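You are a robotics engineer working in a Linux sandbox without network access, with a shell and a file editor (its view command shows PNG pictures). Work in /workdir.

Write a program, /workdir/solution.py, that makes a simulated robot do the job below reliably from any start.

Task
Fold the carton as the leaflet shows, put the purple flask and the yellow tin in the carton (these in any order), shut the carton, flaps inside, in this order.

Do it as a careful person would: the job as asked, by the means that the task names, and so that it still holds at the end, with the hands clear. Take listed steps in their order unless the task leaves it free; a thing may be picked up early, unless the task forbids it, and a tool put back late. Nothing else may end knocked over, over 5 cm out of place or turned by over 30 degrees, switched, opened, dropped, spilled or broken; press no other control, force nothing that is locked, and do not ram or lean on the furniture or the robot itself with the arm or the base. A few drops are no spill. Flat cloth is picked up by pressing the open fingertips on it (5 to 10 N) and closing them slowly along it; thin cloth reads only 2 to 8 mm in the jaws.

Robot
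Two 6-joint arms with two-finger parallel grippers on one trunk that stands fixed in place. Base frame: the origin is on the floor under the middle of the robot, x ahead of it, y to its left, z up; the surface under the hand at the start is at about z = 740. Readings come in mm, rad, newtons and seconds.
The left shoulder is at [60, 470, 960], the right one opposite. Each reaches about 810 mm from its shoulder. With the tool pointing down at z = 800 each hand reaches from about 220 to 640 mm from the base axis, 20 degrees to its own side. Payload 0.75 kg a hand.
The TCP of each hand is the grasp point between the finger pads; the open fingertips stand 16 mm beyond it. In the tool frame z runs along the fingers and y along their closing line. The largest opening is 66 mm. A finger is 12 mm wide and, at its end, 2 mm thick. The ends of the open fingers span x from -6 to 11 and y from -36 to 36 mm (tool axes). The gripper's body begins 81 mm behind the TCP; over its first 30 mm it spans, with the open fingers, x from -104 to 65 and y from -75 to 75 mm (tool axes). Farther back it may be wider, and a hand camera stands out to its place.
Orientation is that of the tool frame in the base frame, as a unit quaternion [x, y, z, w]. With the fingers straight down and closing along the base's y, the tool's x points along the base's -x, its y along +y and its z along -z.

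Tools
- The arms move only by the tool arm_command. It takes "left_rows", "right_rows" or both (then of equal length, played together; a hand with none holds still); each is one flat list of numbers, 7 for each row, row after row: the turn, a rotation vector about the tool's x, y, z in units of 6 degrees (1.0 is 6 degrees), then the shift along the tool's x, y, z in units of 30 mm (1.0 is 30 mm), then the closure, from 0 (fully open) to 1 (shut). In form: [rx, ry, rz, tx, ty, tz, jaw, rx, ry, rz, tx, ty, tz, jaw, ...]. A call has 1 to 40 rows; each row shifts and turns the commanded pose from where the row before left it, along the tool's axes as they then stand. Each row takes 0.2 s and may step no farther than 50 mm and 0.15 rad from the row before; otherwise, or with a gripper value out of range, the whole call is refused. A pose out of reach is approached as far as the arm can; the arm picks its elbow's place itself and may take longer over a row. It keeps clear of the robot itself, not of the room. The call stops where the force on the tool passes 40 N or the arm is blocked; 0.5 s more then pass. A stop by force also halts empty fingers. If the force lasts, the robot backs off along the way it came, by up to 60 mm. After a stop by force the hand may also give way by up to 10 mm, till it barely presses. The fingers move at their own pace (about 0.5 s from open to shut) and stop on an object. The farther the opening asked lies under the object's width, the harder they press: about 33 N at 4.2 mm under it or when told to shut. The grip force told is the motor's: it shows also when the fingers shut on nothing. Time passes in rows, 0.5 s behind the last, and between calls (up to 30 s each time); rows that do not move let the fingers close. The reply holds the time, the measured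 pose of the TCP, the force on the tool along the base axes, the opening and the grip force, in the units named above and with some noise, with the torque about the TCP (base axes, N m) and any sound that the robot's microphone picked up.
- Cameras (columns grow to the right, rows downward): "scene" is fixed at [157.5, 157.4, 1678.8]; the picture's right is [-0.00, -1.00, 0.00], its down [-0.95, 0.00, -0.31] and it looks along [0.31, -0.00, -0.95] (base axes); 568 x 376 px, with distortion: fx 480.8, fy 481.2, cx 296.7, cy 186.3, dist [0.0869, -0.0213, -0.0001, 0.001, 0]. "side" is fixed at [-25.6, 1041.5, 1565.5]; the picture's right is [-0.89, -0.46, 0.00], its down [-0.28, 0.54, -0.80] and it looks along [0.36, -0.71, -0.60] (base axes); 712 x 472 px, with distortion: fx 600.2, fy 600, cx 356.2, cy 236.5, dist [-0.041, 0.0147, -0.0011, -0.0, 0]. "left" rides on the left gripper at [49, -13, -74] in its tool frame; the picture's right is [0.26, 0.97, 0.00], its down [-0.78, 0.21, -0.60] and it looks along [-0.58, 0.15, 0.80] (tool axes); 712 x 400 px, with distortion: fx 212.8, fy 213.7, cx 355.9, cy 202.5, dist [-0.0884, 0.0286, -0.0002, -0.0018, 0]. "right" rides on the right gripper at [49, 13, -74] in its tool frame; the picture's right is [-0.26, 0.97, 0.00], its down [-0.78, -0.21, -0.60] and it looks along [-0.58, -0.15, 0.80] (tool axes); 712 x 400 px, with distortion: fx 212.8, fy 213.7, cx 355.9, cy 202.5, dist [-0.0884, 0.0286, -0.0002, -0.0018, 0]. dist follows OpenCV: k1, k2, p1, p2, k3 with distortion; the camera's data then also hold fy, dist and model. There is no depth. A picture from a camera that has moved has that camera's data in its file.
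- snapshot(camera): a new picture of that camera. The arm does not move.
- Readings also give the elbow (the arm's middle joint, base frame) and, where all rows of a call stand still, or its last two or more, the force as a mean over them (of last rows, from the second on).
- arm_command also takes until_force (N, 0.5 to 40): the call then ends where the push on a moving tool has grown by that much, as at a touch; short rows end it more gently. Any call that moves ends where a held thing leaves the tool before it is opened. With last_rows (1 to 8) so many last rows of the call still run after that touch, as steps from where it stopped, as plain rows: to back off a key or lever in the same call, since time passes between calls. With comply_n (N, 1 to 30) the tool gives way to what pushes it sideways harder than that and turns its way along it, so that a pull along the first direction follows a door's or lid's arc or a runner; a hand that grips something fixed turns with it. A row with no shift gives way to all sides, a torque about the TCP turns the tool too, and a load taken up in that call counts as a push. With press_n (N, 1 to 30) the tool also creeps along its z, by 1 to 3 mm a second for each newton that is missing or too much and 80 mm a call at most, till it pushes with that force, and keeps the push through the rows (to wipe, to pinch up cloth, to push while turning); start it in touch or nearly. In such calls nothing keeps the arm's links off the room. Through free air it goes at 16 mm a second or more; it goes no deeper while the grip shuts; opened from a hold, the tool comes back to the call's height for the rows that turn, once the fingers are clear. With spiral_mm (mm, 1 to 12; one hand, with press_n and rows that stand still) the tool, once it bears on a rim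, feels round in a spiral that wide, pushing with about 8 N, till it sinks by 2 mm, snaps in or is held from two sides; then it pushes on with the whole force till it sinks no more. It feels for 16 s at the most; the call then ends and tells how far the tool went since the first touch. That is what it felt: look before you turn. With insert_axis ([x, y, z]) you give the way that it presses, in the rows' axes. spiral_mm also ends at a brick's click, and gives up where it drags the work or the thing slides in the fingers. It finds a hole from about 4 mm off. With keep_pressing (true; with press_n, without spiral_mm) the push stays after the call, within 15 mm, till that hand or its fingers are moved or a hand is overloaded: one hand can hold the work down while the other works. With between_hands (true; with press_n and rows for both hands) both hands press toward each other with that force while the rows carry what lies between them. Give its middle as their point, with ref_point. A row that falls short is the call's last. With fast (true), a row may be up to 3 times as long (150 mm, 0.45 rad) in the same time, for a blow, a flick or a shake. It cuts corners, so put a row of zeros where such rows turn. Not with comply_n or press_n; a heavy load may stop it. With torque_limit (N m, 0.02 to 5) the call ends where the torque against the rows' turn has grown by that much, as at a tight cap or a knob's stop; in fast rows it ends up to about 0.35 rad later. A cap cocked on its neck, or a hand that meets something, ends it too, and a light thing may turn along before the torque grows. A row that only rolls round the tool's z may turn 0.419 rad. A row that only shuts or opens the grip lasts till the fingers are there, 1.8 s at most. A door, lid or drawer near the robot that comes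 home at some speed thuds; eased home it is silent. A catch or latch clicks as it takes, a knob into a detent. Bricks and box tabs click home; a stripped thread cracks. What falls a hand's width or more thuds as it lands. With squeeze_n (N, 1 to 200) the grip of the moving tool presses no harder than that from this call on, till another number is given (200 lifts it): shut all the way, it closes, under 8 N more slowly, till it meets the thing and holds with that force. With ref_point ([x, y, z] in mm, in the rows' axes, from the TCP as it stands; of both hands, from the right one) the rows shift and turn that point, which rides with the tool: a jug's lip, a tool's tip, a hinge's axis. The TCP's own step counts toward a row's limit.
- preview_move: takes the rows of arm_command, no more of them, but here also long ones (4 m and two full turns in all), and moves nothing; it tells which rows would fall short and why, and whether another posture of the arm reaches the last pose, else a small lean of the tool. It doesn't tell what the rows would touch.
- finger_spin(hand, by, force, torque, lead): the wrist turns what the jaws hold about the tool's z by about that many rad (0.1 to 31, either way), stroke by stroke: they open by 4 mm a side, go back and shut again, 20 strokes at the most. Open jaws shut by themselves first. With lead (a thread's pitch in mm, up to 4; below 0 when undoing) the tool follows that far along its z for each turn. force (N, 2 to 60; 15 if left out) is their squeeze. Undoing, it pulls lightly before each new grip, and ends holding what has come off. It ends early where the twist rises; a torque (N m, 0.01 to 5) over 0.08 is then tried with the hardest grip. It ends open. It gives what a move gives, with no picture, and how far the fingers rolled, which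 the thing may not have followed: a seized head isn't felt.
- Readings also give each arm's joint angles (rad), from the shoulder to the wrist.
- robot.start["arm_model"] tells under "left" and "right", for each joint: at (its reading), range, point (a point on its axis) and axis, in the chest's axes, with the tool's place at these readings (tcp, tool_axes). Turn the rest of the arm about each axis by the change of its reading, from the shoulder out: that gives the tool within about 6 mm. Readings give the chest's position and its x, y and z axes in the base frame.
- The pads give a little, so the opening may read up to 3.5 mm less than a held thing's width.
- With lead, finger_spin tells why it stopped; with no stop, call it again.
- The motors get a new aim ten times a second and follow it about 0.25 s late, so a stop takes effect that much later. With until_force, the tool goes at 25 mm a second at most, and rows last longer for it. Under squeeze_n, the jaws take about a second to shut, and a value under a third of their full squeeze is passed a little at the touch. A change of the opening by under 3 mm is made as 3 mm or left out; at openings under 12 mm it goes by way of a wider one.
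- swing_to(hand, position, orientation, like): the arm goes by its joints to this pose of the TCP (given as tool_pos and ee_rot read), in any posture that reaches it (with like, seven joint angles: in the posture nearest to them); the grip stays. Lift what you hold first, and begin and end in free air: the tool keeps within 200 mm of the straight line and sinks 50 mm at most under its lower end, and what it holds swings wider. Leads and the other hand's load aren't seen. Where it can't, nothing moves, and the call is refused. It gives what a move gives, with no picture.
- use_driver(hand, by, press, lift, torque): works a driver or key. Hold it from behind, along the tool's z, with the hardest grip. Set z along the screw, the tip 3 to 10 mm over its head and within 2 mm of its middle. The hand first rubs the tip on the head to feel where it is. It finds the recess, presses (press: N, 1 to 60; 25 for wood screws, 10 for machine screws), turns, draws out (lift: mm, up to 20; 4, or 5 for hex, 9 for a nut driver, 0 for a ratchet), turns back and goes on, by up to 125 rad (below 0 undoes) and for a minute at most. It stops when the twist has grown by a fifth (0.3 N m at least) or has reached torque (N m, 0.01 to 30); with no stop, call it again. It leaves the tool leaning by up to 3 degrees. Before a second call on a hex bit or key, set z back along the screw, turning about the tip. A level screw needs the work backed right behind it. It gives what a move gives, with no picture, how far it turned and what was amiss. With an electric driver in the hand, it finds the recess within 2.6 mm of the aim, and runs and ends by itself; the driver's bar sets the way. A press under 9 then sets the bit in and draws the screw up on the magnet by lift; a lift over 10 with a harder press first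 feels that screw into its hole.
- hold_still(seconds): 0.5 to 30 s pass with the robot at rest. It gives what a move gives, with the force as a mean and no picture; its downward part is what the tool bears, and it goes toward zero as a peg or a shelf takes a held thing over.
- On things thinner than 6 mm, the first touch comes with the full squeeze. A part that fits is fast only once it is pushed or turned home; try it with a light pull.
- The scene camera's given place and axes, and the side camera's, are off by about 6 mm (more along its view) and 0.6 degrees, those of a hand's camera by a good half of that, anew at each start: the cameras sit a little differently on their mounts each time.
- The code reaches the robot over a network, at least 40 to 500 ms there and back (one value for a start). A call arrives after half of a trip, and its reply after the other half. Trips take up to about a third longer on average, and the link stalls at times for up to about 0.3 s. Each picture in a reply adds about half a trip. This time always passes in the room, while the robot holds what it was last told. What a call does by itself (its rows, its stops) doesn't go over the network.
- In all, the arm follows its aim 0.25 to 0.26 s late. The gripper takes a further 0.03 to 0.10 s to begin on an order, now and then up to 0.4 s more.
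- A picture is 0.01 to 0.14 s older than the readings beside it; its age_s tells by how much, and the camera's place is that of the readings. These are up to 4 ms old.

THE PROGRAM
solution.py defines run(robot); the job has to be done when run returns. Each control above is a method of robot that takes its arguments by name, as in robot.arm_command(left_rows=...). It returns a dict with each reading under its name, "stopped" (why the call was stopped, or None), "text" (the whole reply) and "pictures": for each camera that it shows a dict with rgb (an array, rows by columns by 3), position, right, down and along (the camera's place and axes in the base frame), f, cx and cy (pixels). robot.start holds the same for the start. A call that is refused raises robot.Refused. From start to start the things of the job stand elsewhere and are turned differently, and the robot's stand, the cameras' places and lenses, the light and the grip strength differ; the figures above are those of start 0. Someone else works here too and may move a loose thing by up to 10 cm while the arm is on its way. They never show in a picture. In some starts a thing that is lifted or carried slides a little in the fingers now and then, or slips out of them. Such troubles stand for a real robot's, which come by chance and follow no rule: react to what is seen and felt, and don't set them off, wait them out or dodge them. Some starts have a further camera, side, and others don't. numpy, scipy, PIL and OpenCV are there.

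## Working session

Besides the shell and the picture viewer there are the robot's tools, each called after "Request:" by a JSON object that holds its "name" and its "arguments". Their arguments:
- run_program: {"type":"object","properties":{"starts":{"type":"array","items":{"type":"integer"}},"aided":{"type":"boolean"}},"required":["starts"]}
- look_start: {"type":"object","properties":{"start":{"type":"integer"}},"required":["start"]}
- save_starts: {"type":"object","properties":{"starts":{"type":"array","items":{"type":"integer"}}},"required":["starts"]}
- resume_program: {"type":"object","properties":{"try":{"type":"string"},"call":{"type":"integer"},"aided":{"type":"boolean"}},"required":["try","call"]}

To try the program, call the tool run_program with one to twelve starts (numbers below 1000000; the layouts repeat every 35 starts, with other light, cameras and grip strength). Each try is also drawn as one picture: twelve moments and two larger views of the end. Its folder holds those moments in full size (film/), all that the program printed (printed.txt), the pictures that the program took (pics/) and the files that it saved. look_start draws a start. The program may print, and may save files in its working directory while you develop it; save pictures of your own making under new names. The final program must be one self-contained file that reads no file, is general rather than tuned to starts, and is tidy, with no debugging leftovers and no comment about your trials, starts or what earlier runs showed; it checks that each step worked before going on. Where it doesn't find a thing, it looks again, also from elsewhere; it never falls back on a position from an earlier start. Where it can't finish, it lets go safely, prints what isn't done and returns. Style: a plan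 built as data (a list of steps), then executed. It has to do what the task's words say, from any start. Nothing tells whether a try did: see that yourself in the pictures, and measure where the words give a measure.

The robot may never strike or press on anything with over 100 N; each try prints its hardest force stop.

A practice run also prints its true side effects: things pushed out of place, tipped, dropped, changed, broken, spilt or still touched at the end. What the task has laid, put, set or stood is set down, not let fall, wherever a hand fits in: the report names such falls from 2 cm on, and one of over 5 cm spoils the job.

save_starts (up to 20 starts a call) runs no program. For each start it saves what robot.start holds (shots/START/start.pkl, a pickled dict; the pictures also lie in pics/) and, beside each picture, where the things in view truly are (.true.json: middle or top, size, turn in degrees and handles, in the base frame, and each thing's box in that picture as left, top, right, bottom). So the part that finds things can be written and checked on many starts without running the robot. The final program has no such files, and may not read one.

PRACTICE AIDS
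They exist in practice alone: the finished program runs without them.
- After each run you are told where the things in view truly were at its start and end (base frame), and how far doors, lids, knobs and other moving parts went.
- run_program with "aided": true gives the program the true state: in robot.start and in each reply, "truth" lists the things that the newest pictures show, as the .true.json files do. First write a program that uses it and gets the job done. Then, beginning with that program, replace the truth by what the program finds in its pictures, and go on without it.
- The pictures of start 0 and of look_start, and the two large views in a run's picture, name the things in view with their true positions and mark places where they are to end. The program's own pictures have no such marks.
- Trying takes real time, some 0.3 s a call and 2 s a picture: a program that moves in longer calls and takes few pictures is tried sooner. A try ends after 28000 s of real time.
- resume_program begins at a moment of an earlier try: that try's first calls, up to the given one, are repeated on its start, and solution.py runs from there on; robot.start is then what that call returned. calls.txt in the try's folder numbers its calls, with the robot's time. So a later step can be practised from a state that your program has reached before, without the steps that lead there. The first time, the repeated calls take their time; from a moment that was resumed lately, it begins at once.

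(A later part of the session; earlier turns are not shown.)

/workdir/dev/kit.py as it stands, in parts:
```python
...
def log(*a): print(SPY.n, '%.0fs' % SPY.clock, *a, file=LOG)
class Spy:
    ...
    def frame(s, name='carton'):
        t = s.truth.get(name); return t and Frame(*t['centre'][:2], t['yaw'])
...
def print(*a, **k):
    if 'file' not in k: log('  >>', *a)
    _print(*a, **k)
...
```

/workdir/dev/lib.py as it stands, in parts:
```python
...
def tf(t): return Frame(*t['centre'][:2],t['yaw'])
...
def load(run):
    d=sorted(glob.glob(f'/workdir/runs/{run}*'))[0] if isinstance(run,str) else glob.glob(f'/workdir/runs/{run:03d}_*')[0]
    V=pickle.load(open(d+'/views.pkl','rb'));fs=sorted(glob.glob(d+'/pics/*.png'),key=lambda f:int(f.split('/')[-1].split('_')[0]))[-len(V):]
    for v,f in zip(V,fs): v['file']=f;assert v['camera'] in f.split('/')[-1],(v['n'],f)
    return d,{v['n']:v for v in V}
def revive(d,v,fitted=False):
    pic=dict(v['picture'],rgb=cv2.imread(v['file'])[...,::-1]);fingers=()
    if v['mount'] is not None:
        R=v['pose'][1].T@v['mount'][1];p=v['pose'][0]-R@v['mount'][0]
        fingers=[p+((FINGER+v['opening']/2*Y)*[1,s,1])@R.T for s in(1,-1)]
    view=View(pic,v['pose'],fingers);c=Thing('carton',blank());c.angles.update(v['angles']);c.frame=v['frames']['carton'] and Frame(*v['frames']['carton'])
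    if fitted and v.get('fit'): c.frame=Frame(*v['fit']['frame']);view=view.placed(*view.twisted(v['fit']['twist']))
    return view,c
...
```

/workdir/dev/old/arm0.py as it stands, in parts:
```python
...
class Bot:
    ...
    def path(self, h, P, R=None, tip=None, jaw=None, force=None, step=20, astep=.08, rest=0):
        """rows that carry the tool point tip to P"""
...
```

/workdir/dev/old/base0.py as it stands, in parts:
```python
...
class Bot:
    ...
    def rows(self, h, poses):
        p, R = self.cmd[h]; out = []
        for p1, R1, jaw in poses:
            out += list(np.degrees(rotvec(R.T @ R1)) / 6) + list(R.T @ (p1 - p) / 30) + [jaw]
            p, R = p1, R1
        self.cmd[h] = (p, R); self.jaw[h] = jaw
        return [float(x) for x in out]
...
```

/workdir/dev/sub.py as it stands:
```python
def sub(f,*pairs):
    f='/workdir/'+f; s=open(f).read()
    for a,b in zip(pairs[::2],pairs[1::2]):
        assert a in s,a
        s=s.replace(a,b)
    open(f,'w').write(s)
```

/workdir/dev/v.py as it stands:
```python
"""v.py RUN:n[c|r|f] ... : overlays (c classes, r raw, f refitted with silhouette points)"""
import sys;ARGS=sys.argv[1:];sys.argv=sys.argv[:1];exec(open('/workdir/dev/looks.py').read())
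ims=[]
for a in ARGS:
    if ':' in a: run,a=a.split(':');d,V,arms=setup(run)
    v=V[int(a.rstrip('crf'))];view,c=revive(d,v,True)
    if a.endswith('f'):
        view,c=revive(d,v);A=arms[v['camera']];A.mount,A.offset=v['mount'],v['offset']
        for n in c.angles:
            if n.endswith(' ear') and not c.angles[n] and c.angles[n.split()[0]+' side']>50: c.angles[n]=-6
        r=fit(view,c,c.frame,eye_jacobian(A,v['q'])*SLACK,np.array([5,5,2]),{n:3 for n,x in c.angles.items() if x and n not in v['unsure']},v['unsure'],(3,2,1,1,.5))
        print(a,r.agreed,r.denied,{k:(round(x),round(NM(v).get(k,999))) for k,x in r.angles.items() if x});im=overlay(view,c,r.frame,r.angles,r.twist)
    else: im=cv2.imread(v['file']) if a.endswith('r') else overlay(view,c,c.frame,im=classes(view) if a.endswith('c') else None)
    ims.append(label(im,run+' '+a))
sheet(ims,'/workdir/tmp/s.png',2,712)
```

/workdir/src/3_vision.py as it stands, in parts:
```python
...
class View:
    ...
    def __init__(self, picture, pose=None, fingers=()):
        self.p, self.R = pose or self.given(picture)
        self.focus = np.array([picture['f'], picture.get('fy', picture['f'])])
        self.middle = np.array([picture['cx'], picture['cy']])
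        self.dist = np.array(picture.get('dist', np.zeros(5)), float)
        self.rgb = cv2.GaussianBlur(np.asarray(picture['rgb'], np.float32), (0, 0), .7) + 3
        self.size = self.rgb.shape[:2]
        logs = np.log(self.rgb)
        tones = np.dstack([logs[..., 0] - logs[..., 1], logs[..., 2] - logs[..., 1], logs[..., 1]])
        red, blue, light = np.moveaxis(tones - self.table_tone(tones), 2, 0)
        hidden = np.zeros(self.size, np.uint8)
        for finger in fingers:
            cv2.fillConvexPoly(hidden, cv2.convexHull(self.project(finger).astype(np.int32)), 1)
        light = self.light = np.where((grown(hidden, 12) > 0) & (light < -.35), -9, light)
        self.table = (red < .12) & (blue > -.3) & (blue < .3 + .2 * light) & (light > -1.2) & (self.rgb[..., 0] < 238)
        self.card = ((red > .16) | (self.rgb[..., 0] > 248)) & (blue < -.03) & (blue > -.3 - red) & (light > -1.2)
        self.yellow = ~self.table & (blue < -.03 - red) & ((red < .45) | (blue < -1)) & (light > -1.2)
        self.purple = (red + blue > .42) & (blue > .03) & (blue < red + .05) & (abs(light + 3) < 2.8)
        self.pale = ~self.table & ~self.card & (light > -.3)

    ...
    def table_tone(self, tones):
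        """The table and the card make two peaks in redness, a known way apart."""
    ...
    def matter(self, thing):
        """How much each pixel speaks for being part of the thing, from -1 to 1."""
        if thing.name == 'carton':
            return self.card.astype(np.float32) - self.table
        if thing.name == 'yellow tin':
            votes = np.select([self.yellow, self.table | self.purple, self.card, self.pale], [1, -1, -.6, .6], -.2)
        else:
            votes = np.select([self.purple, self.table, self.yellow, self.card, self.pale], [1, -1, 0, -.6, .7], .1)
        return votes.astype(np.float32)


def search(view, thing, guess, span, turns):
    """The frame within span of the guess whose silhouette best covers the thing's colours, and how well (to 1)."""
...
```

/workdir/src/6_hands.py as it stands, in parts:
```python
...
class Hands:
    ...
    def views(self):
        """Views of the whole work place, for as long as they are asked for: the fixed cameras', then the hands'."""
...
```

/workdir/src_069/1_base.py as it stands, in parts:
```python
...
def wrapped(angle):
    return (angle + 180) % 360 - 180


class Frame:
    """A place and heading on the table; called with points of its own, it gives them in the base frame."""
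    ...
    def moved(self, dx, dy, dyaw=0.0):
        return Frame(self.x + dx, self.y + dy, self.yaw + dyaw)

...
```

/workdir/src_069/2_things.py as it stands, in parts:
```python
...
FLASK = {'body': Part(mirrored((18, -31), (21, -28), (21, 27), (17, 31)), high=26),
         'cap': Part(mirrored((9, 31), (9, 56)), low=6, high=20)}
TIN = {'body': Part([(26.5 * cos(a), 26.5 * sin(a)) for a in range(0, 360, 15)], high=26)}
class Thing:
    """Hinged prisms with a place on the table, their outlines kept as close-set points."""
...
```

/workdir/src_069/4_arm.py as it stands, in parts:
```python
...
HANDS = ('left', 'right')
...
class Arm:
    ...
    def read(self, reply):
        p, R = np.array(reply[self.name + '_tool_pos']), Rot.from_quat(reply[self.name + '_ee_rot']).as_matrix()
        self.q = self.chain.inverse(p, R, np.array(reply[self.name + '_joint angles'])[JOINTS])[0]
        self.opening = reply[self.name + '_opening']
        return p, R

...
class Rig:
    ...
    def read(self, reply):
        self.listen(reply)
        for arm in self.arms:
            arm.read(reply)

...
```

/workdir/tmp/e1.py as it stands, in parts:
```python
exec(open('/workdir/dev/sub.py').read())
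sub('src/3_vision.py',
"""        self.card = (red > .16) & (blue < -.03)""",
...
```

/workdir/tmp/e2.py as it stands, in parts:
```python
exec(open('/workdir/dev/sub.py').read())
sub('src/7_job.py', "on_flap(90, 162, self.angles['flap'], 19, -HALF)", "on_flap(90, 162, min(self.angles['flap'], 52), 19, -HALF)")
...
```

```bash
cd /workdir; cat dev/looks.py; cat dev/lib.py | head -60; grep -n "spot\|>>\|STEP" runs/084_start14/log.txt | tail -60
```

```text
"""looks.py RUN... : replays the tracker on recorded looks"""
exec(open('/workdir/dev/lib.py').read())
import os
NM=lambda v:{k:t['now'] for k,t in v['truth'].items() if k in blank()}
def setup(run):
    d,V=load(run);st=pickle.load(open(d+'/start.pkl','rb'));return d,V,{h:Arm(h,st) for h in HANDS}
def replay(d,v,arms,shift=None,ears=False):
    view,c=revive(d,v);e=Eyes(None);e.carton=c;a=arms[v['camera']];a.mount,a.offset=v['mount'],v['offset']
    if ears:
        for n in c.angles:
            if n.endswith(' ear') and not c.angles[n] and c.angles[n.split()[0]+' side']>50: c.angles[n]=-6
    if shift is not None: c.frame=c.frame.moved(*shift)
    return e.follow(view,eye_jacobian(a,v['q'])*SLACK,v['unsure']),view,c
if __name__=='__main__':
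  for run in sys.argv[1:]:
    d,V,arms=setup(run);out=[]
    for n,v in V.items():
        if 'unsure' in v and v['camera'] in HANDS:
            r,view,c=replay(d,v,arms,ears=True);t=v['truth']['carton']
            out.append(f"{n}{v['camera'][0]}:"+('%d/%d'%(r.agreed,r.denied)+('(%.0f,%.0f,%.1f)'%(r.frame.x-t['centre'][0],r.frame.y-t['centre'][1],r.frame.yaw-t['yaw']))*bool(os.environ.get('E')) if r else 'NONE'))
    print(run,*out)
import sys,pickle,glob,json,time
for f in sorted(glob.glob('/workdir/src/[1-9]_*.py')): exec(compile(open(f).read(),f,'exec'))
sys.path.insert(0,'/workdir/dev')
from sheet import sheet
np.set_printoptions(suppress=True,precision=2,linewidth=200)
def shot(st):
    d=pickle.load(open(f'/workdir/shots/{st}/start.pkl','rb'));T={}
    for f in glob.glob(f'/workdir/shots/{st}/pics/*.true.json'):
        t=json.load(open(f)); t=t if isinstance(t,list) else t['things']
        for x in t: T[x['name']]=x
    return d,T
def tf(t): return Frame(*t['centre'][:2],t['yaw'])
def overlay(view,thing,frame,angles=None,twist=None,im=None,col=(0,0,255)):
    if im is None: im=np.clip(view.rgb[...,::-1],0,255).astype(np.uint8).copy()
    for u in view.project(frame(thing.shape(angles)[1]),twist):
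        if abs(u).max()<2000: cv2.circle(im,tuple(np.round(u*8).astype(int).tolist()),5,col,-1,cv2.LINE_AA,3)
    return im
def classes(v):
    im=np.zeros((*v.size,3),np.uint8)
    for m,c in((v.pale,(200,200,200)),(v.table,(0,130,0)),(v.card,(0,110,220)),(v.yellow,(0,255,255)),(v.purple,(255,0,200))): im[m]=c
    return im
def load(run):
    d=sorted(glob.glob(f'/workdir/runs/{run}*'))[0] if isinstance(run,str) else glob.glob(f'/workdir/runs/{run:03d}_*')[0]
    V=pickle.load(open(d+'/views.pkl','rb'));fs=sorted(glob.glob(d+'/pics/*.png'),key=lambda f:int(f.split('/')[-1].split('_')[0]))[-len(V):]
    for v,f in zip(V,fs): v['file']=f;assert v['camera'] in f.split('/')[-1],(v['n'],f)
    return d,{v['n']:v for v in V}
def revive(d,v,fitted=False):
    pic=dict(v['picture'],rgb=cv2.imread(v['file'])[...,::-1]);fingers=()
    if v['mount'] is not None:
        R=v['pose'][1].T@v['mount'][1];p=v['pose'][0]-R@v['mount'][0]
        fingers=[p+((FINGER+v['opening']/2*Y)*[1,s,1])@R.T for s in(1,-1)]
    view=View(pic,v['pose'],fingers);c=Thing('carton',blank());c.angles.update(v['angles']);c.frame=v['frames']['carton'] and Frame(*v['frames']['carton'])
    if fitted and v.get('fit'): c.frame=Frame(*v['fit']['frame']);view=view.placed(*view.twisted(v['fit']['twist']))
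    return view,c
def label(im,t): cv2.putText(im,t,(5,20),0,.6,(0,0,255),2);return im
13:52 96s   spot scene purple flask (562.0 242.5 166.0) err(2.5 -5.2 -2.0)
14:52 96s STEP 3 fold up the far side
21:59 128s   spot scene carton (346.2 107.8 10.7) err(0.2 -3.2 -0.3)
28:66 157s   spot scene carton (333.7 102.6 6.8) err(0.7 -3.4 -0.2)
35:73 185s   spot scene carton (321.5 100.2 3.9) err(0.5 -2.8 -0.1)
42:80 212s   spot scene carton (316.8 98.0 2.2) err(-0.2 -3.0 -0.8)
61:99 279s STEP 4 fold up the near side
68:106 308s   spot scene carton (366.8 76.7 0.2) err(-0.2 -3.3 -0.8)
80:116 336s   >> Trouble with "fold up the near side": a move was cut short: stopped in row 2 (left hand): the force on the tool passed its limit at 41 N (the readings are from after the stop); the commanded pose is now the measured one
83:122 350s   spot scene carton (368.7 75.3 0.1) err(0.7 -3.7 -0.9)
106:144 427s STEP 5 turn in the back ears
121:159 491s STEP 6 turn in the front ears
136:173 552s STEP 7 bend the inner wall
143:180 580s   spot scene carton (293.9 50.1 -0.9) err(-0.1 -2.9 -0.9)
150:187 607s   spot scene carton (282.2 48.4 -0.5) err(0.2 -2.6 -0.5)
169:206 675s STEP 8 raise the front wall and roll it over the ears
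193:232 744s STEP 9 lock the tabs
196:236 758s STEP 10 make room for the lid
198:237 758s   spot scene carton (279.9 57.8 0.8) err(-2.1 -1.2 -1.2)
199:237 758s   spot scene yellow tin (583.0 10.0 0.0) err(-2.0 -5.0 -0.0)
200:237 758s   spot scene purple flask (562.0 242.5 166.0) err(2.5 -5.2 -2.0)
201:237 758s STEP 11 fold the lid's wings
208:244 787s   spot scene carton (360.7 -17.1 0.9) err(-1.3 -3.1 -0.1)
259:294 924s STEP 12 fold the lid's flap
266:301 949s   spot scene carton (366.4 -20.9 2.8) err(-1.6 -2.9 -0.2)
285:320 1011s STEP 13 loosen the back crease
298:333 1060s STEP 14 put the yellow tin in the carton
300:334 1060s   spot scene carton (365.2 -24.3 2.4) err(-0.8 -3.3 -0.6)
301:334 1060s   spot scene yellow tin (583.0 10.0 0.0) err(-2.0 -5.0 -0.0)
303:336 1065s   spot left yellow tin (586.5 10.5 0.0) err(1.5 -4.5 -0.0)
306:340 1081s   spot scene yellow tin NOT SEEN
307:341 1081s   spot side yellow tin (526.0 38.5 0.0) err(7.0 -26.5 0.0)
311:345 1093s   spot left yellow tin NOT SEEN
312:345 1093s   >> Trouble with "put the yellow tin in the carton": the yellow tin has gone
315:350 1101s   spot scene carton (365.0 -24.3 2.3) err(-1.0 -3.3 -0.7)
317:351 1101s   spot scene carton (365.1 -24.3 2.3) err(-0.9 -3.3 -0.7)
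318:351 1101s   spot scene yellow tin NOT SEEN
319:352 1101s   spot side yellow tin (524.5 38.5 0.0) err(5.5 -26.5 0.0)
323:356 1114s   spot left yellow tin NOT SEEN
324:356 1114s   >> Trouble with "put the yellow tin in the carton": the yellow tin has gone
327:361 1122s   spot scene carton (365.1 -24.4 2.3) err(-0.9 -3.4 -0.7)
329:362 1122s   spot scene carton (365.1 -24.3 2.3) err(-0.9 -3.3 -0.7)
330:362 1122s   spot scene yellow tin NOT SEEN
331:363 1122s   spot side yellow tin (526.0 38.5 0.0) err(7.0 -26.5 0.0)
335:367 1135s   spot left yellow tin NOT SEEN
336:367 1135s   >> Trouble with "put the yellow tin in the carton": the yellow tin has gone
339:372 1143s   spot scene carton (365.2 -24.4 2.4) err(-0.8 -3.4 -0.6)
341:373 1143s   spot scene carton (365.2 -24.4 2.3) err(-0.8 -3.4 -0.7)
342:373 1143s   spot scene yellow tin NOT SEEN
343:374 1143s   spot side yellow tin (524.5 38.5 0.0) err(5.5 -26.5 0.0)
347:378 1156s   spot left yellow tin (520.5 60.0 0.0) err(1.5 -5.0 0.0)
348:378 1156s   >> Trouble with "put the yellow tin in the carton": the yellow tin has been moved
351:383 1164s   spot scene carton (365.1 -24.3 2.4) err(-0.9 -3.3 -0.6)
353:384 1164s   spot scene carton (365.1 -24.3 2.3) err(-0.9 -3.3 -0.7)
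354:384 1164s   spot scene yellow tin NOT SEEN
355:385 1164s   spot side yellow tin (526.0 38.5 0.0) err(7.0 -26.5 0.0)
359:389 1177s   spot left yellow tin (519.0 60.0 0.0) err(0.0 -5.0 0.0)
360:389 1177s   >> Trouble with "put the yellow tin in the carton": the yellow tin has been moved
361:389 1177s   >> FAILED 14 put the yellow tin in the carton
362:391 1182s   >> END carton=366,-21,741,3,0 pflask=557,236,753,168,0 ytin=519,65,753,-35,0 back=21 fbear=91 fwing=100 nbear=91 fside=88 nwing=98 flap=54 nside=88 front=89 ffear=90 top=82 inner=97 nfear=90
```

```bash
cd /workdir; ls shots; cat > dev/items.py <<'E'
"""items.py : replays the finding of tin and flask on all recorded views that show them"""
exec(open('/workdir/dev/lib.py').read())
import os
def cases():
    for d in sorted(glob.glob('/workdir/runs/069_*')+glob.glob('/workdir/runs/08[4-9]_*')+glob.glob('/workdir/runs/09*')):
        if not os.path.exists(d+'/views.pkl') or not os.path.exists(d+'/state0.pkl'): continue
        try: _,V=load(d.split('/')[-1]) if False else load_dir(d)
        except Exception as e: print(d,e);continue
        for l in open(d+'/log.txt'):
            w=l.split()
            if len(w)>4 and w[2]=='spot' and w[4]!='carton' and int(w[0]) in V:
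                yield d,V[int(w[0])],w[4]+' '+w[5],l
def load_dir(d):
    V=pickle.load(open(d+'/views.pkl','rb'));fs=sorted(glob.glob(d+'/pics/*.png'),key=lambda f:int(f.split('/')[-1].split('_')[0]))[-len(V):]
    for v,f in zip(V,fs): v['file']=f
    return d,{v['n']:v for v in V}
if __name__=='__main__':
  seen=set();rows=[]
  for d,v,name,l in cases():
    t=v['truth'].get(name)
    if not t: continue
    key=(d,v['camera'],name,tuple(np.round(np.array(t['centre'])/10))) if v['camera'] not in HANDS else (d,v['n'])
    if key in seen: continue
    seen.add(key)
    view,c=revive(d,v);th=Thing(name,TIN if name=='yellow tin' else FLASK);T=tf(t)
    if name=='purple flask': T=Frame(*T(0,-12,0)[:2],T.yaw)
    guess,span=(Frame(450,0),300) if v['camera'] not in HANDS else (T.moved(12,-9),110 if np.hypot(T.x-c.frame.x,T.y-c.frame.y)>80 else 70)
    turns,fine=([0],[0]) if name=='yellow tin' else (range(0,360,6),range(-5,6))
    f,s=search(view,th,search(view,th,guess,span,turns)[0],8,fine)
    e=np.hypot(f.x-T.x,f.y-T.y);rows.append((s,e,d.split('/')[-1],v['n'],v['camera'],name,wrapped(f.yaw-T.yaw)*(name!='yellow tin')))
  print(len(rows))
  for r in sorted(rows):
    if r[0]<.62 or r[1]>10 or abs(r[-1])>6: print('%.2f %.0f'%r[:2],*r[2:-1],'%.0f'%r[-1])
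  for cam in('scene','side','left','right'):
    for n in('yellow tin','purple flask'):
      s=[r[0] for r in rows if r[4]==cam and r[5]==n]
      if s: print(cam,n,len(s),np.percentile(s,[0,10,50]))
E
time python3 dev/items.py
```

```text
0
1
10
11
12
13
14
15
16
17
18
19
2
3
4
5
6
7
8
9
185
0.35 4 084_start14 356 left yellow tin 0
0.35 4 084_start14 345 left yellow tin 0
0.36 4 084_start14 367 left yellow tin 0
0.43 6 084_start14 340 scene yellow tin 0
0.50 6 069_start8 321 scene purple flask 3
0.53 2 084_start7 425 right purple flask -1
0.53 5 084_start4 418 right purple flask -2
0.54 7 069_start1 58 scene purple flask 0
0.54 2 069_start2 327 right purple flask -3
0.54 7 069_start1 385 right purple flask -3
0.54 27 084_start14 341 side yellow tin 0
0.54 5 069_start8 315 right purple flask -3
0.54 7 084_start12 310 right purple flask -3
0.54 5 069_start5 309 right purple flask -4
0.54 7 069_start12 290 right purple flask -3
0.55 5 069_start6 391 right purple flask -6
0.55 5 069_start9 303 right purple flask -4
0.55 8 069_start11 331 right purple flask -2
0.55 3 069_start8 326 right purple flask 1
0.55 2 084_start16 343 right purple flask -3
0.56 0 084_start3 335 right purple flask -4
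0.56 10 084_start18 314 right purple flask -5
0.56 8 069_start10 347 right purple flask -4
0.56 6 084_start0 337 right purple flask -5
0.56 2 084_start19 350 right purple flask 1
0.56 3 069_start8 331 right purple flask -3
0.57 2 084_start15 338 right purple flask -4
0.58 5 084_start17 342 right purple flask 0
0.59 5 069_start8 294 scene yellow tin -0
0.59 5 069_start5 55 right yellow tin 0
0.59 5 084_start3 59 scene purple flask -3
0.62 10 069_start5 296 right purple flask -2
0.62 12 069_start14 4 scene purple flask -2
0.62 12 084_start14 4 scene purple flask -2
0.65 28 069_start6 4 scene purple flask -7
0.66 17 084_start18 59 scene purple flask 0
0.67 10 069_start7 4 scene purple flask 0
0.67 10 084_start7 4 scene purple flask 0
0.67 11 084_start19 4 scene purple flask 0
0.67 14 069_start10 4 scene purple flask 0
0.68 11 069_start8 4 scene purple flask 0
0.68 18 084_start18 309 left purple flask -2
0.71 17 084_start18 55 left purple flask -1
0.72 14 069_start9 4 scene purple flask 1
0.83 15 084_start18 298 right yellow tin 0
0.86 28 069_start6 4 scene yellow tin 0
0.92 10 069_start13 4 scene yellow tin 0
0.92 10 084_start13 4 scene yellow tin 0
0.94 10 069_start10 4 scene yellow tin 0
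0.95 11 069_start8 4 scene yellow tin -0
0.95 13 084_start19 4 scene yellow tin -0
0.95 18 069_start9 4 scene yellow tin 0
0.96 11 084_start0 4 scene yellow tin -0
0.96 10 069_start1 369 right yellow tin 0
0.97 10 069_start13 61 right yellow tin 0
0.98 11 084_start13 61 right yellow tin 0
scene yellow tin 38 [0.43 0.72 0.93]
scene purple flask 37 [0.5  0.62 0.68]
side yellow tin 1 [0.54 0.54 0.54]
left yellow tin 10 [0.35 0.35 0.75]
left purple flask 17 [0.64 0.65 0.68]
right yellow tin 47 [0.59 0.78 0.89]
right purple flask 35 [0.53 0.54 0.56]
real	0m24.713s
user	0m23.883s
sys	0m0.977s
```

```bash
cd /workdir; python3 - <<'E'
import cv2,glob,numpy as np
for d in sorted(glob.glob('runs/084_*')):
    out={}
    for f in sorted(glob.glob(d+'/pics/*.png'))[::3]:
        im=cv2.GaussianBlur(cv2.imread(f)[...,::-1].astype(np.float32),(0,0),.7)+3
        out.setdefault(f.split('_')[-1][:-4],[]).append(np.r_[np.percentile(im.reshape(-1,3),99.9,axis=0),np.median(im[...,1])])
    print(d,*[f"{k}:{np.min(v,0).round().astype(int)}..{np.max(v,0).round().astype(int)}" for k,v in out.items() if k!='side'])
E
```

```text
runs/084_start0 left:[213 195 198  65]..[258 258 258 166] right:[235 241 240 110]..[258 258 258 170] scene:[226 233 239 116]..[227 233 239 116]
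runs/084_start12 left:[222 190 183  58]..[258 258 258 167] right:[249 241 234  79]..[258 258 258 163] scene:[258 258 258 123]..[258 258 258 125]
runs/084_start13 left:[246 235 224  83]..[258 258 258 173] right:[248 211 190  74]..[258 258 258 144] scene:[258 258 258 125]..[258 258 258 128]
runs/084_start14 left:[210 210 213  73]..[258 258 258 171] right:[249 249 244  82]..[258 258 258 171] scene:[258 256 246 135]..[258 256 247 141]
runs/084_start15 left:[212 189 196  61]..[258 258 258 158] right:[258 258 256  89]..[258 258 258 150] scene:[258 258 258 126]..[258 258 258 126]
runs/084_start16 left:[235 226 221  77]..[258 254 255 164] right:[239 213 201  75]..[258 258 258 176] scene:[243 234 219 119]..[243 234 220 128]
runs/084_start17 left:[236 206 203  67]..[258 258 258 169] right:[238 239 242  96]..[258 258 258 157] scene:[254 249 248 125]..[256 249 248 130]
runs/084_start18 left:[226 212 184  58]..[258 258 258 161] right:[245 237 228  87]..[258 258 258 160] scene:[258 258 258 136]..[258 258 258 136]
runs/084_start19 left:[242 233 223  64]..[258 258 258 171] right:[255 223 230 106]..[258 258 258 161] scene:[248 242 231 129]..[252 250 246 140]
runs/084_start3 left:[197 178 172  58]..[245 246 243 141] right:[248 241 233  68]..[258 258 258 163] scene:[258 258 258 148]..[258 258 258 156]
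runs/084_start4 left:[213 201 179  66]..[243 240 235 153] right:[258 250 218  81]..[258 258 257 163] scene:[257 258 258 146]..[257 258 258 149]
runs/084_start7 left:[226 195 200  62]..[258 258 258 163] right:[222 211 191  70]..[258 258 258 135] scene:[249 231 224 138]..[254 246 226 144]
```

```bash
cd /workdir; python3 dev/v.py 084_start7:425r 425c 084_start14:345r 345c 340r 340c 069_start8:321r 321c
```

```text
(no output)
```

View /workdir/tmp/s.png

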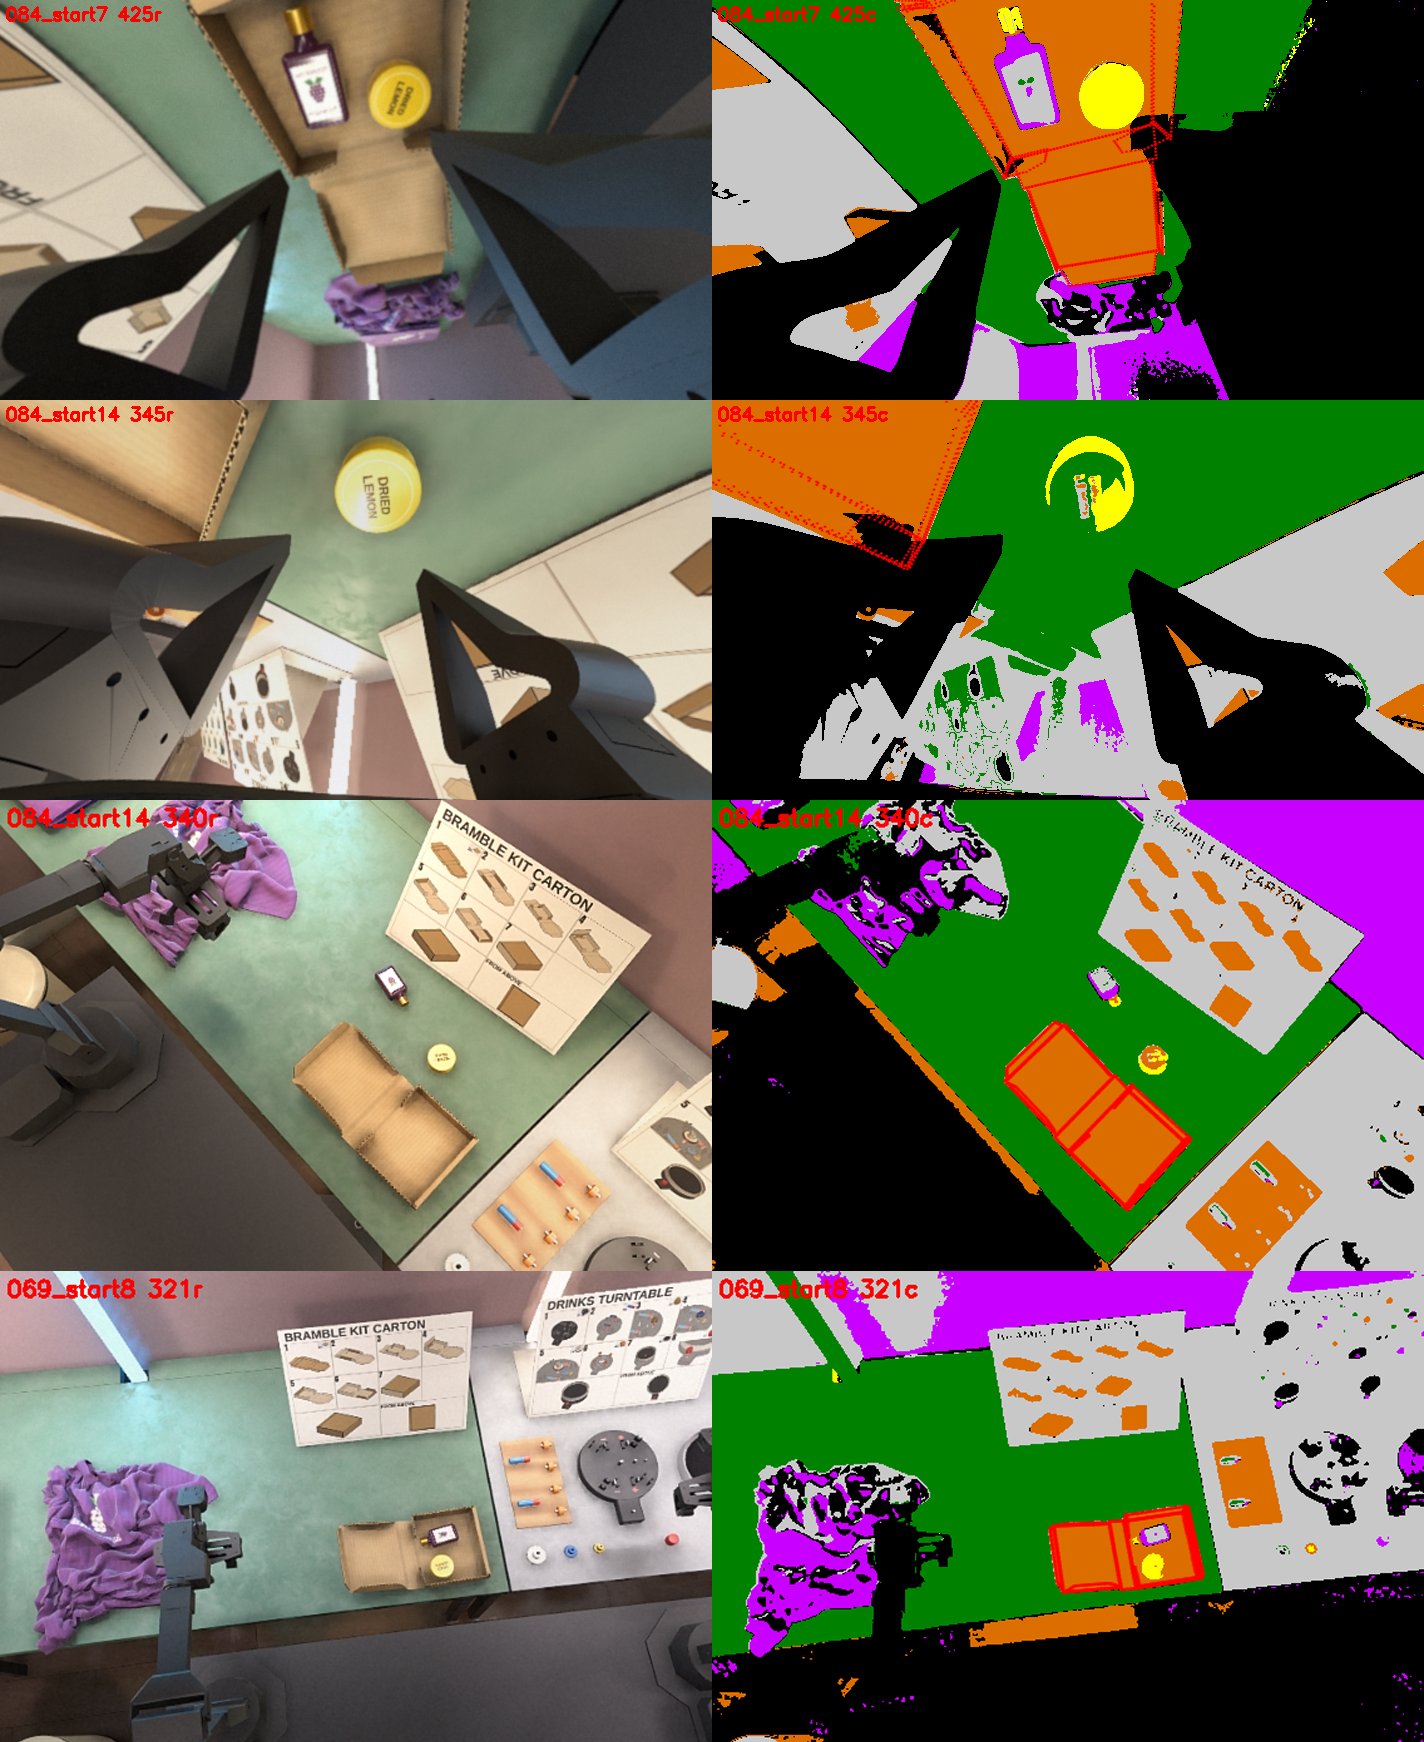

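```bash
cd /workdir; python3 - <<'E'
exec(open('/workdir/dev/lib.py').read())
d,V=load('084_start14')
for n,pts in((345,[(370,70),(400,90),(350,100),(380,50),(400,215),(345,330),(100,50)]),(340,[(352,205),(348,200),(357,210),(330,290),(300,230)]),(356,[(370,70),(400,90),(350,100)])):
    view,c=revive(d,V[n]);print(n,view.size,np.percentile(view.rgb.reshape(-1,3),[99,99.9,100],axis=0).round().tolist())
    logs=np.log(view.rgb);tones=np.dstack([logs[...,0]-logs[...,1],logs[...,2]-logs[...,1],logs[...,1]]);tt=view.table_tone(tones);print(' table',tt)
    for x,y in pts: print('  ',x,y,view.rgb[y,x].round(),tones[y,x]-tt)
E
```

```text
345 (400, 712) [[240.0, 237.0, 234.0], [242.0, 241.0, 244.0], [244.0, 243.0, 246.0]]
 table [-0.09 -0.22  5.01]
   370 70 [227. 227. 156.] [ 0.1  -0.16  0.41]
   400 90 [226. 221. 120.] [ 0.12 -0.4   0.39]
   350 100 [227. 228. 173.] [ 0.09 -0.06  0.42]
   380 50 [224. 206.  98.] [ 0.18 -0.53  0.31]
   400 215 [136. 148. 118.] [ 0.01 -0.01 -0.02]
   345 330 [240. 240. 243.] [0.09 0.23 0.47]
   100 50 [218. 179. 128.] [ 0.29 -0.12  0.18]
340 (376, 568) [[258.0, 248.0, 224.0], [258.0, 256.0, 247.0], [258.0, 258.0, 258.0]]
 table [-0.09 -0.23  5.09]
   352 205 [244. 229. 153.] [ 0.16 -0.17  0.34]
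   348 200 [257. 253. 179.] [ 0.11 -0.12  0.44]
   357 210 [257. 252. 177.] [ 0.11 -0.12  0.44]
   330 290 [240. 194. 135.] [ 0.31 -0.13  0.18]
   300 230 [240. 189. 128.] [ 0.33 -0.16  0.15]
356 (400, 712) [[246.0, 243.0, 240.0], [248.0, 247.0, 250.0], [250.0, 250.0, 252.0]]
 table [-0.09 -0.22  5.04]
   370 70 [234. 234. 186.] [ 0.09 -0.02  0.42]
   400 90 [232. 227. 127.] [ 0.12 -0.37  0.39]
   350 100 [234. 234. 176.] [ 0.09 -0.07  0.41]
```

```bash
cd /workdir; python3 - <<'E'
exec(open('/workdir/dev/sub.py').read())
sub('src/3_vision.py',
"""        self.table = (red < .12) & (blue > -.3) & (blue < .3 + .2 * light) & (light > -1.2) & (self.rgb[..., 0] < 238)
        self.card = ((red > .16) | (self.rgb[..., 0] > 248)) & (blue < -.03) & (blue > -.3 - red) & (light > -1.2)
""",
"""        glare = (self.rgb[..., 0] > 238) | (self.rgb[..., 0] > 210) & (tones[..., 0] > -.03) & (red > .05)
        brown = (blue < -.03) & (blue > -.3 - red) & (light > -1.2)
        self.table = (red < .12) & (blue > -.3) & (blue < .3 + .2 * light) & (light > -1.2) & ~glare
        self.card, self.bleached = brown & (red > .16), brown & glare
""",
"return self.card.astype(np.float32) - self.table","return (self.card | self.bleached).astype(np.float32) - self.table",
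"[1, -1, -.6, .6], -.2)","[1, -1, -.7, .8], -.2)",
"[1, -1, 0, -.6, .7], .1)","[1, -1, 0, -.9, .7], .1)")
E
python3 dev/items.py | awk '$1<0.62 || NF<7'; python3 dev/looks.py 084_start14 084_start3 084_start18
```

```text
185
0.54 7 069_start1 58 scene purple flask -4
0.58 5 069_start8 294 scene yellow tin -0
0.59 6 069_start8 321 scene purple flask 3
0.59 5 084_start3 59 scene purple flask -3
0.59 5 069_start5 55 right yellow tin 0
0.61 2 084_start7 425 right purple flask -1
0.61 10 069_start5 296 right purple flask -2
084_start14 54l:70/0 56r:127/0 61l:82/0 63r:130/0 68l:70/0 70r:125/0 75l:63/0 77r:101/0 82r:119/0 84l:121/0 92l:117/0 98l:47/0 101l:58/1 103r:86/0 108r:141/0 110l:107/0 124l:88/0 126r:137/0 128l:94/0 137l:102/0 143l:90/0 146r:110/0 148l:81/0 152l:92/0 158l:151/0 161l:73/0 163r:76/0 167r:65/0 172l:87/0 175l:63/0 177r:81/0 182l:75/0 184r:59/0 189r:72/0 197r:64/0 199l:50/0 205r:74/0 208l:39/0 210r:182/2 231r:57/0 234r:178/3 239l:35/3 241r:41/6 246r:101/0 248l:84/0 256l:81/0 264l:83/0 269l:58/0 278l:55/0 287l:55/0 293l:82/0 296l:59/3 298r:60/0 303r:88/0 305l:57/0 313l:53/0 319l:83/0 322r:101/1 324l:69/1 332l:66/0 343r:157/0 354r:160/0 365r:162/0 376r:159/0 387r:151/0
084_start3 67l:79/0 69r:137/0 74l:85/0 76r:101/0 84r:97/0 90r:109/0 93l:69/0 95r:119/0 100l:90/1 102r:72/0 111r:68/0 117r:122/0 120r:101/0 122l:96/0 126l:76/1 134r:126/0 137l:65/0 139r:82/0 143r:80/0 149r:180/0 152l:62/0 154r:113/4 159r:72/0 168r:68/0 170l:66/0 176r:78/0 179l:41/2 181r:140/6 204r:68/0 207r:207/0 211l:56/5 213r:61/0 218r:108/1 220l:83/0 229l:85/0 238l:85/0 243l:56/0 252l:54/0 260l:51/0 266l:209/0 269l:53/9 271r:61/0 276l:55/9 278r:63/0 283r:96/1 285l:56/0 294l:53/0 300l:76/0 303r:90/0 305l:64/5 313l:67/0 317r:176/0 324r:147/0 328r:170/1 335r:182/0 338r:191/0 347r:89/4 356r:135/0
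084_start18 61l:76/3 63r:116/0 68l:86/0 70r:74/0 78r:75/0 84r:110/0 87l:72/0 89r:112/1 94l:77/0 96r:69/0 105r:70/0 111r:125/0 114r:98/0 116l:102/1 120l:91/1 125r:126/0 128l:67/0 130r:76/0 134r:80/0 140r:192/0 143l:63/0 145r:119/0 150r:69/0 158r:64/0 160l:67/0 166r:67/0 169l:38/0 171r:151/1 191r:62/0 194r:201/1 198l:59/2 200r:41/0 205r:109/0 207l:84/0 216l:86/0 224l:85/0 229l:59/0 237l:55/0 246l:53/0 252l:234/0 255l:63/3 257r:61/0 262r:97/0 264l:59/0 273l:54/0 279l:85/0 282r:84/2 284l:54/0 292l:72/0 296r:160/0 303r:168/1 307r:156/0 314r:157/0 317r:153/0 326r:88/1 335r:138/0
```

```bash
cd /workdir; awk '/STEP 7/,/>>/' runs/084_start13/log.txt | cut -c1-200; for s in 0 3 4 7 12 14 15 16 17 18 19; do echo "== $s"; awk '/STEP 7/,/STEP 8/' runs/084_start$s/log.txt | grep -E "top=|inner=|measure" | sed 's/e(.*o\([0-9.]*\/[0-9]*\)/o\1/' | cut -c1-150; done
```

```text
157 511s STEP 7 bend the inner wall
158 516s   r(-0 -162 26) e(-0 -2 1) F(-0 1 2) o66.0/66   
159 516s   look right (363.1 -45.1 0.7) err(3.1 3.9 0.7) 69/0 tw(-0.7 -0.1 -0.9)
160 520s   r(1 -158 0) e(1 -4 0) F(-1 6 -17) o63.4/63   
161 521s   r(1 -158 0) e(1 -4 0) F(0 6 -19) o61.1/60   
162 523s   r(1 -158 0) e(1 -4 0) F(-0 6 -17) o56.7/56   
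163 524s   r(1 -154 1) e(1 -0 1) F(-0 4 -17) o52.5/53   
164 525s   r(1 -154 1) e(1 -0 1) F(-1 3 -18) o52.5/50   
165 527s   r(1 -154 2) e(1 -0 2) F(-1 1 -15) o52.5/47  top=2 
166 533s   r(-2 -100 4) e(-2 1 1) F(-0 5 -15) o44.7/42  carton=358,-43,742,0,0 inner=25 top=21 PEAK32
167 536s   r(1 -153 41) e(1 6 7) F(-0 -4 -5) o65.3/66  inner=8 top=6 
168 539s   r(3 -161 27) e(3 -1 2) F(-2 1 -0) o66.0/66  carton=360,-44,742,0,0 
169 539s   look right (364.2 -40.5 0.8) err(4.2 3.5 0.8) 56/0 tw(-0.3 -0.6 -0.3)
170 545s   l(-2 -79 49) e(-2 -1 -1) F(-1 4 3) o29.9/30 r(2 -168 43) e(2 -2 3) F(2 6 -7) o0.0/0   
171 545s   look left (364.1 -40.6 0.7) err(4.1 3.4 0.7) 77/0 tw(0.0 0.5 -1.1)
172 554s   l(-3 -79 3) e(-3 -1 0) F(-0 -1 -18) o29.9/30 r(3 -103 25) e(3 -4 -1) F(1 10 -6) o0.0/0  carton=358,-41,742,1,0 inner=96 top=26 
173 560s   held inner=100
174 563s   l(-3 -78 3) e(-3 0 0) F(1 -0 -20) o29.9/30 r(2 -136 71) e(2 -2 1) F(1 5 -5) o0.0/0  inner=57 top=12 
176 576s   r(1 -113 134) e(1 -3 -1) F(-4 -1 5) o66.0/66   
177 576s   look right (364.0 -36.9 1.4) err(6.0 3.1 0.4) 75/0 tw(0.3 -0.3 0.2)
177 576s   measure top 63.0 true 12
178 580s STEP 8 raise the front wall and roll it over the ears
179 586s   l(-3 40 47) e(-3 0 -3) F(-1 3 4) o17.9/18   
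180 586s   look left (363.3 -36.9 1.8) err(5.3 3.1 0.8) 65/5 tw(-0.2 0.5 -1.0)
181 593s   l(0 39 3) e(0 -1 -0) F(-4 8 -14) o17.7/18 r(1 -167 44) e(1 -2 -1) F(1 4 -2) o66.0/66  carton=358,-39,741,1,0 
182 593s   look right (360.4 -41.2 1.1) err(2.4 -2.2 0.1) 181/3 tw(-0.7 -0.4 -1.7)
183 600s   r(2 -76 29) e(2 -0 1) F(1 9 -5) o47.3/44  front=73 ffear=86 
184 601s   r(-2 -75 30) e(-2 1 2) F(1 5 -4) o36.9/37  inner=70 top=14 front=76 
185 603s   r(-1 -77 28) e(-1 -2 -0) F(1 4 -8) o30.4/31  inner=95 top=20 front=72 
186 604s   r(-1 -76 27) e(-1 -0 -0) F(-2 -1 -3) o30.4/29  carton=358,-37,741,1,0 inner=106 front=81 ffear=88 fside=86 nside=86 
187 606s   r(-3 -73 19) e(-3 2 -3) F(-2 -2 -1) o30.4/29  inner=121 top=21 front=87 nfear=89 fside=88 nside=88 
188 607s   r(-3 -72 12) e(-3 4 -2) F(-0 -1 -2) o30.4/29  inner=123 top=20 
189 609s   r(-3 -72 6) e(-3 5 0) F(1 1 -5) o29.9/29  inner=109 top=14 front=80 fside=85 nside=85 
190 611s   r(-3 -71 5) e(-3 6 -1) F(-2 -5 5) o28.1/20  inner=117 top=6 PEAK32
191 613s   r(-7 -52 2) e(-7 14 -4) F(1 -8 3) o28.1/17  carton=354,-44,742,1,0 inner=120 top=8 front=83 fside=87 nside=87 
192 615s   r(-7 -52 2) e(-7 13 -4) F(1 -7 3) o28.1/14   
193 617s   r(-7 -52 2) e(-7 13 -4) F(1 -7 3) o28.1/11   
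194 619s   r(-7 -52 2) e(-7 13 -4) F(1 -7 3) o28.1/8   
195 621s   r(-7 -52 2) e(-7 13 -4) F(2 -6 2) o28.1/11   
196 623s   r(-7 -52 2) e(-7 13 -4) F(1 -7 3) o28.1/14   PEAK30
197 625s   r(-6 -52 4) e(-6 13 -2) F(1 -8 2) o28.3/17   
198 627s   r(-6 -52 3) e(-6 13 -3) F(2 -6 0) o28.3/14  front=85 
199 629s   r(-6 -52 3) e(-6 13 -3) F(2 -5 -1) o28.6/11  fside=85 nside=85 
200 631s   r(-6 -52 3) e(-6 13 -3) F(2 -5 -0) o28.6/8   
201 633s   r(-6 -52 3) e(-6 13 -3) F(2 -5 -0) o28.6/11   
202 634s   r(-6 -52 3) e(-6 13 -4) F(1 -6 1) o28.6/14   
203 636s   r(-7 -51 5) e(-7 15 -1) F(1 -8 1) o28.6/17  inner=116 front=82 PEAK32
204 638s   r(-6 -51 5) e(-6 14 -1) F(2 -6 -1) o28.6/14   
205 640s   r(-7 -51 4) e(-7 14 -2) F(2 -6 -1) o28.6/11   
206 642s   r(-7 -52 4) e(-7 14 -2) F(2 -6 -1) o28.6/8   
207 644s   r(-7 -52 4) e(-7 14 -2) F(3 -5 -2) o28.6/11   
208 646s   r(-7 -52 4) e(-7 14 -2) F(2 -6 0) o28.6/14   PEAK31
210 663s   r(2 -62 134) e(2 -2 -1) F(-3 -2 5) o65.8/66  inner=69 top=10 front=48 ffear=84 nfear=87 fside=83 nside=83 
211 663s   look right (359.3 -40.3 1.9) err(5.3 3.7 0.9) 65/1 tw(0.4 -0.1 0.2)
211 663s   measure front 21.0 true 48
211 663s   >> Trouble with "raise the front wall and roll it over the ears": the front rests at 21 degrees
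== 0
169 594s   r(-1 -93 3) o51.9/47  carton=281,56,742,0,0 inner=14 top=33 PEAK30
170 597s   r(-1 -157 37) o66.0/66  carton=282,52,742,0,0 inner=-1 top=13 
175 616s   l(-0 -79 3) o0.0/0  inner=10 top=104 
176 622s   held top=107
177 625s   l(-1 -78 3) o0.0/0  inner=2 top=61 
180 641s   measure top 63.0 true 61
== 3
165 527s   r(-2 -96 3) o46.8/45  carton=300,-63,742,-1,0 inner=14 top=30 
166 530s   r(-1 -154 38) o65.7/66  carton=301,-65,742,0,0 inner=-1 top=11 
171 548s   l(1 -77 3) o0.0/0  carton=301,-63,742,0,0 inner=10 top=104 
172 554s   held top=108
173 557s   l(0 -77 3) o0.0/0  inner=2 top=62 
176 570s   measure top 61.5 true 62
== 4
150 467s   r(1 -152 1) o53.6/50  top=2 
151 473s   r(2 -97 4) o48.8/44  carton=363,-38,742,1,0 inner=15 top=33 PEAK31
152 476s   r(2 -153 39) o65.4/66  inner=-1 top=13 
157 494s   l(-0 -77 3) o0.0/0  inner=10 top=111 
158 499s   held top=115
159 503s   l(-0 -77 3) o0.0/0  inner=2 top=66 
162 516s   measure top 66.0 true 66
== 7
165 541s   r(-0 -96 4) o48.9/45  carton=364,-39,742,1,0 top=31 inner=15 
166 544s   r(2 -155 40) o65.3/66  carton=366,-43,742,1,0 top=11 inner=-1 
171 562s   l(-2 -77 3) o0.0/0  carton=365,-41,742,2,0 top=105 inner=10 
172 568s   held top=109
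173 572s   l(-3 -76 3) o0.0/0  top=62 inner=2 
176 585s   measure top 63.0 true 62
== 12
152 480s   r(-4 -100 3) o47.2/43  carton=298,31,742,0,0 top=32 inner=15 PEAK33
153 483s   r(-0 -158 40) o65.9/66  carton=301,27,742,1,0 top=12 inner=-1 
158 500s   l(-4 -77 2) o0.0/0  carton=301,29,742,1,0 top=100 inner=10 
159 506s   held top=104
160 510s   l(-4 -76 2) o0.0/0  top=59 inner=2 
163 524s   measure top 60.0 true 59
== 14
194 626s   r(-2 -95 3) o49.8/46  carton=282,55,742,0,0 top=31 inner=15 PEAK32
195 629s   r(1 -156 38) o66.0/66  top=11 inner=-1 
200 647s   l(3 -78 3) o0.0/0  carton=283,58,742,2,0 top=105 inner=12 
201 652s   held top=110
202 656s   l(3 -77 3) o0.0/0  top=63 inner=4 
205 671s   measure top 66.0 true 63
== 15
163 550s   r(-2 -97 4) o46.9/45  carton=304,33,742,-1,0 top=31 inner=14 
164 553s   r(1 -154 39) o65.6/66  carton=306,31,742,-1,0 top=12 inner=-1 
169 572s   l(1 -79 2) o0.0/0  top=103 inner=10 
170 577s   held top=108
171 581s   l(1 -79 2) o0.0/0  top=62 inner=2 
174 595s   measure top 63.0 true 62
== 16
160 515s   r(-0 -96 4) o49.0/46  carton=368,-33,742,1,0 top=34 inner=13 
161 518s   r(1 -156 39) o65.5/66  carton=370,-36,742,1,0 top=13 inner=-1 
166 536s   l(1 -77 3) o0.0/0  carton=369,-34,742,1,0 top=102 inner=10 
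167 542s   held top=106
168 546s   l(1 -76 3) o0.0/0  top=60 inner=2 
171 559s   measure top 63.0 true 60
== 17
177 574s   r(-1 -97 3) o48.1/44  carton=291,50,742,-1,0 top=31 inner=15 
178 577s   r(0 -157 40) o65.9/66  carton=292,47,741,-1,0 top=11 inner=-1 
183 596s   l(1 -76 3) o0.0/0  top=105 inner=10 
184 601s   held top=109
185 605s   l(0 -76 3) o0.0/0  top=62 inner=2 
188 619s   measure top 63.0 true 62
== 18
155 509s   r(1 -96 3) o49.0/46  carton=296,-27,742,1,0 top=32 inner=13 
156 512s   r(1 -155 38) o65.7/66  carton=296,-29,741,2,0 top=12 inner=-1 
161 530s   l(-2 -81 4) o0.0/0  top=106 inner=10 
162 535s   held top=110
163 539s   l(-1 -81 4) o0.0/0  top=63 inner=2 
166 552s   measure top 63.0 true 63
== 19
149 480s   r(-0 -93 4) o51.0/46  carton=299,38,742,-1,0 inner=16 top=30 
150 483s   r(0 -154 38) o66.0/66  carton=299,34,742,-1,0 inner=2 top=11 
155 501s   l(-3 -80 3) o0.0/0  inner=14 top=105 
156 506s   held top=108
157 510s   l(-3 -80 3) o0.0/0  inner=5 top=62 
160 524s   measure top 66.0 true 62
```

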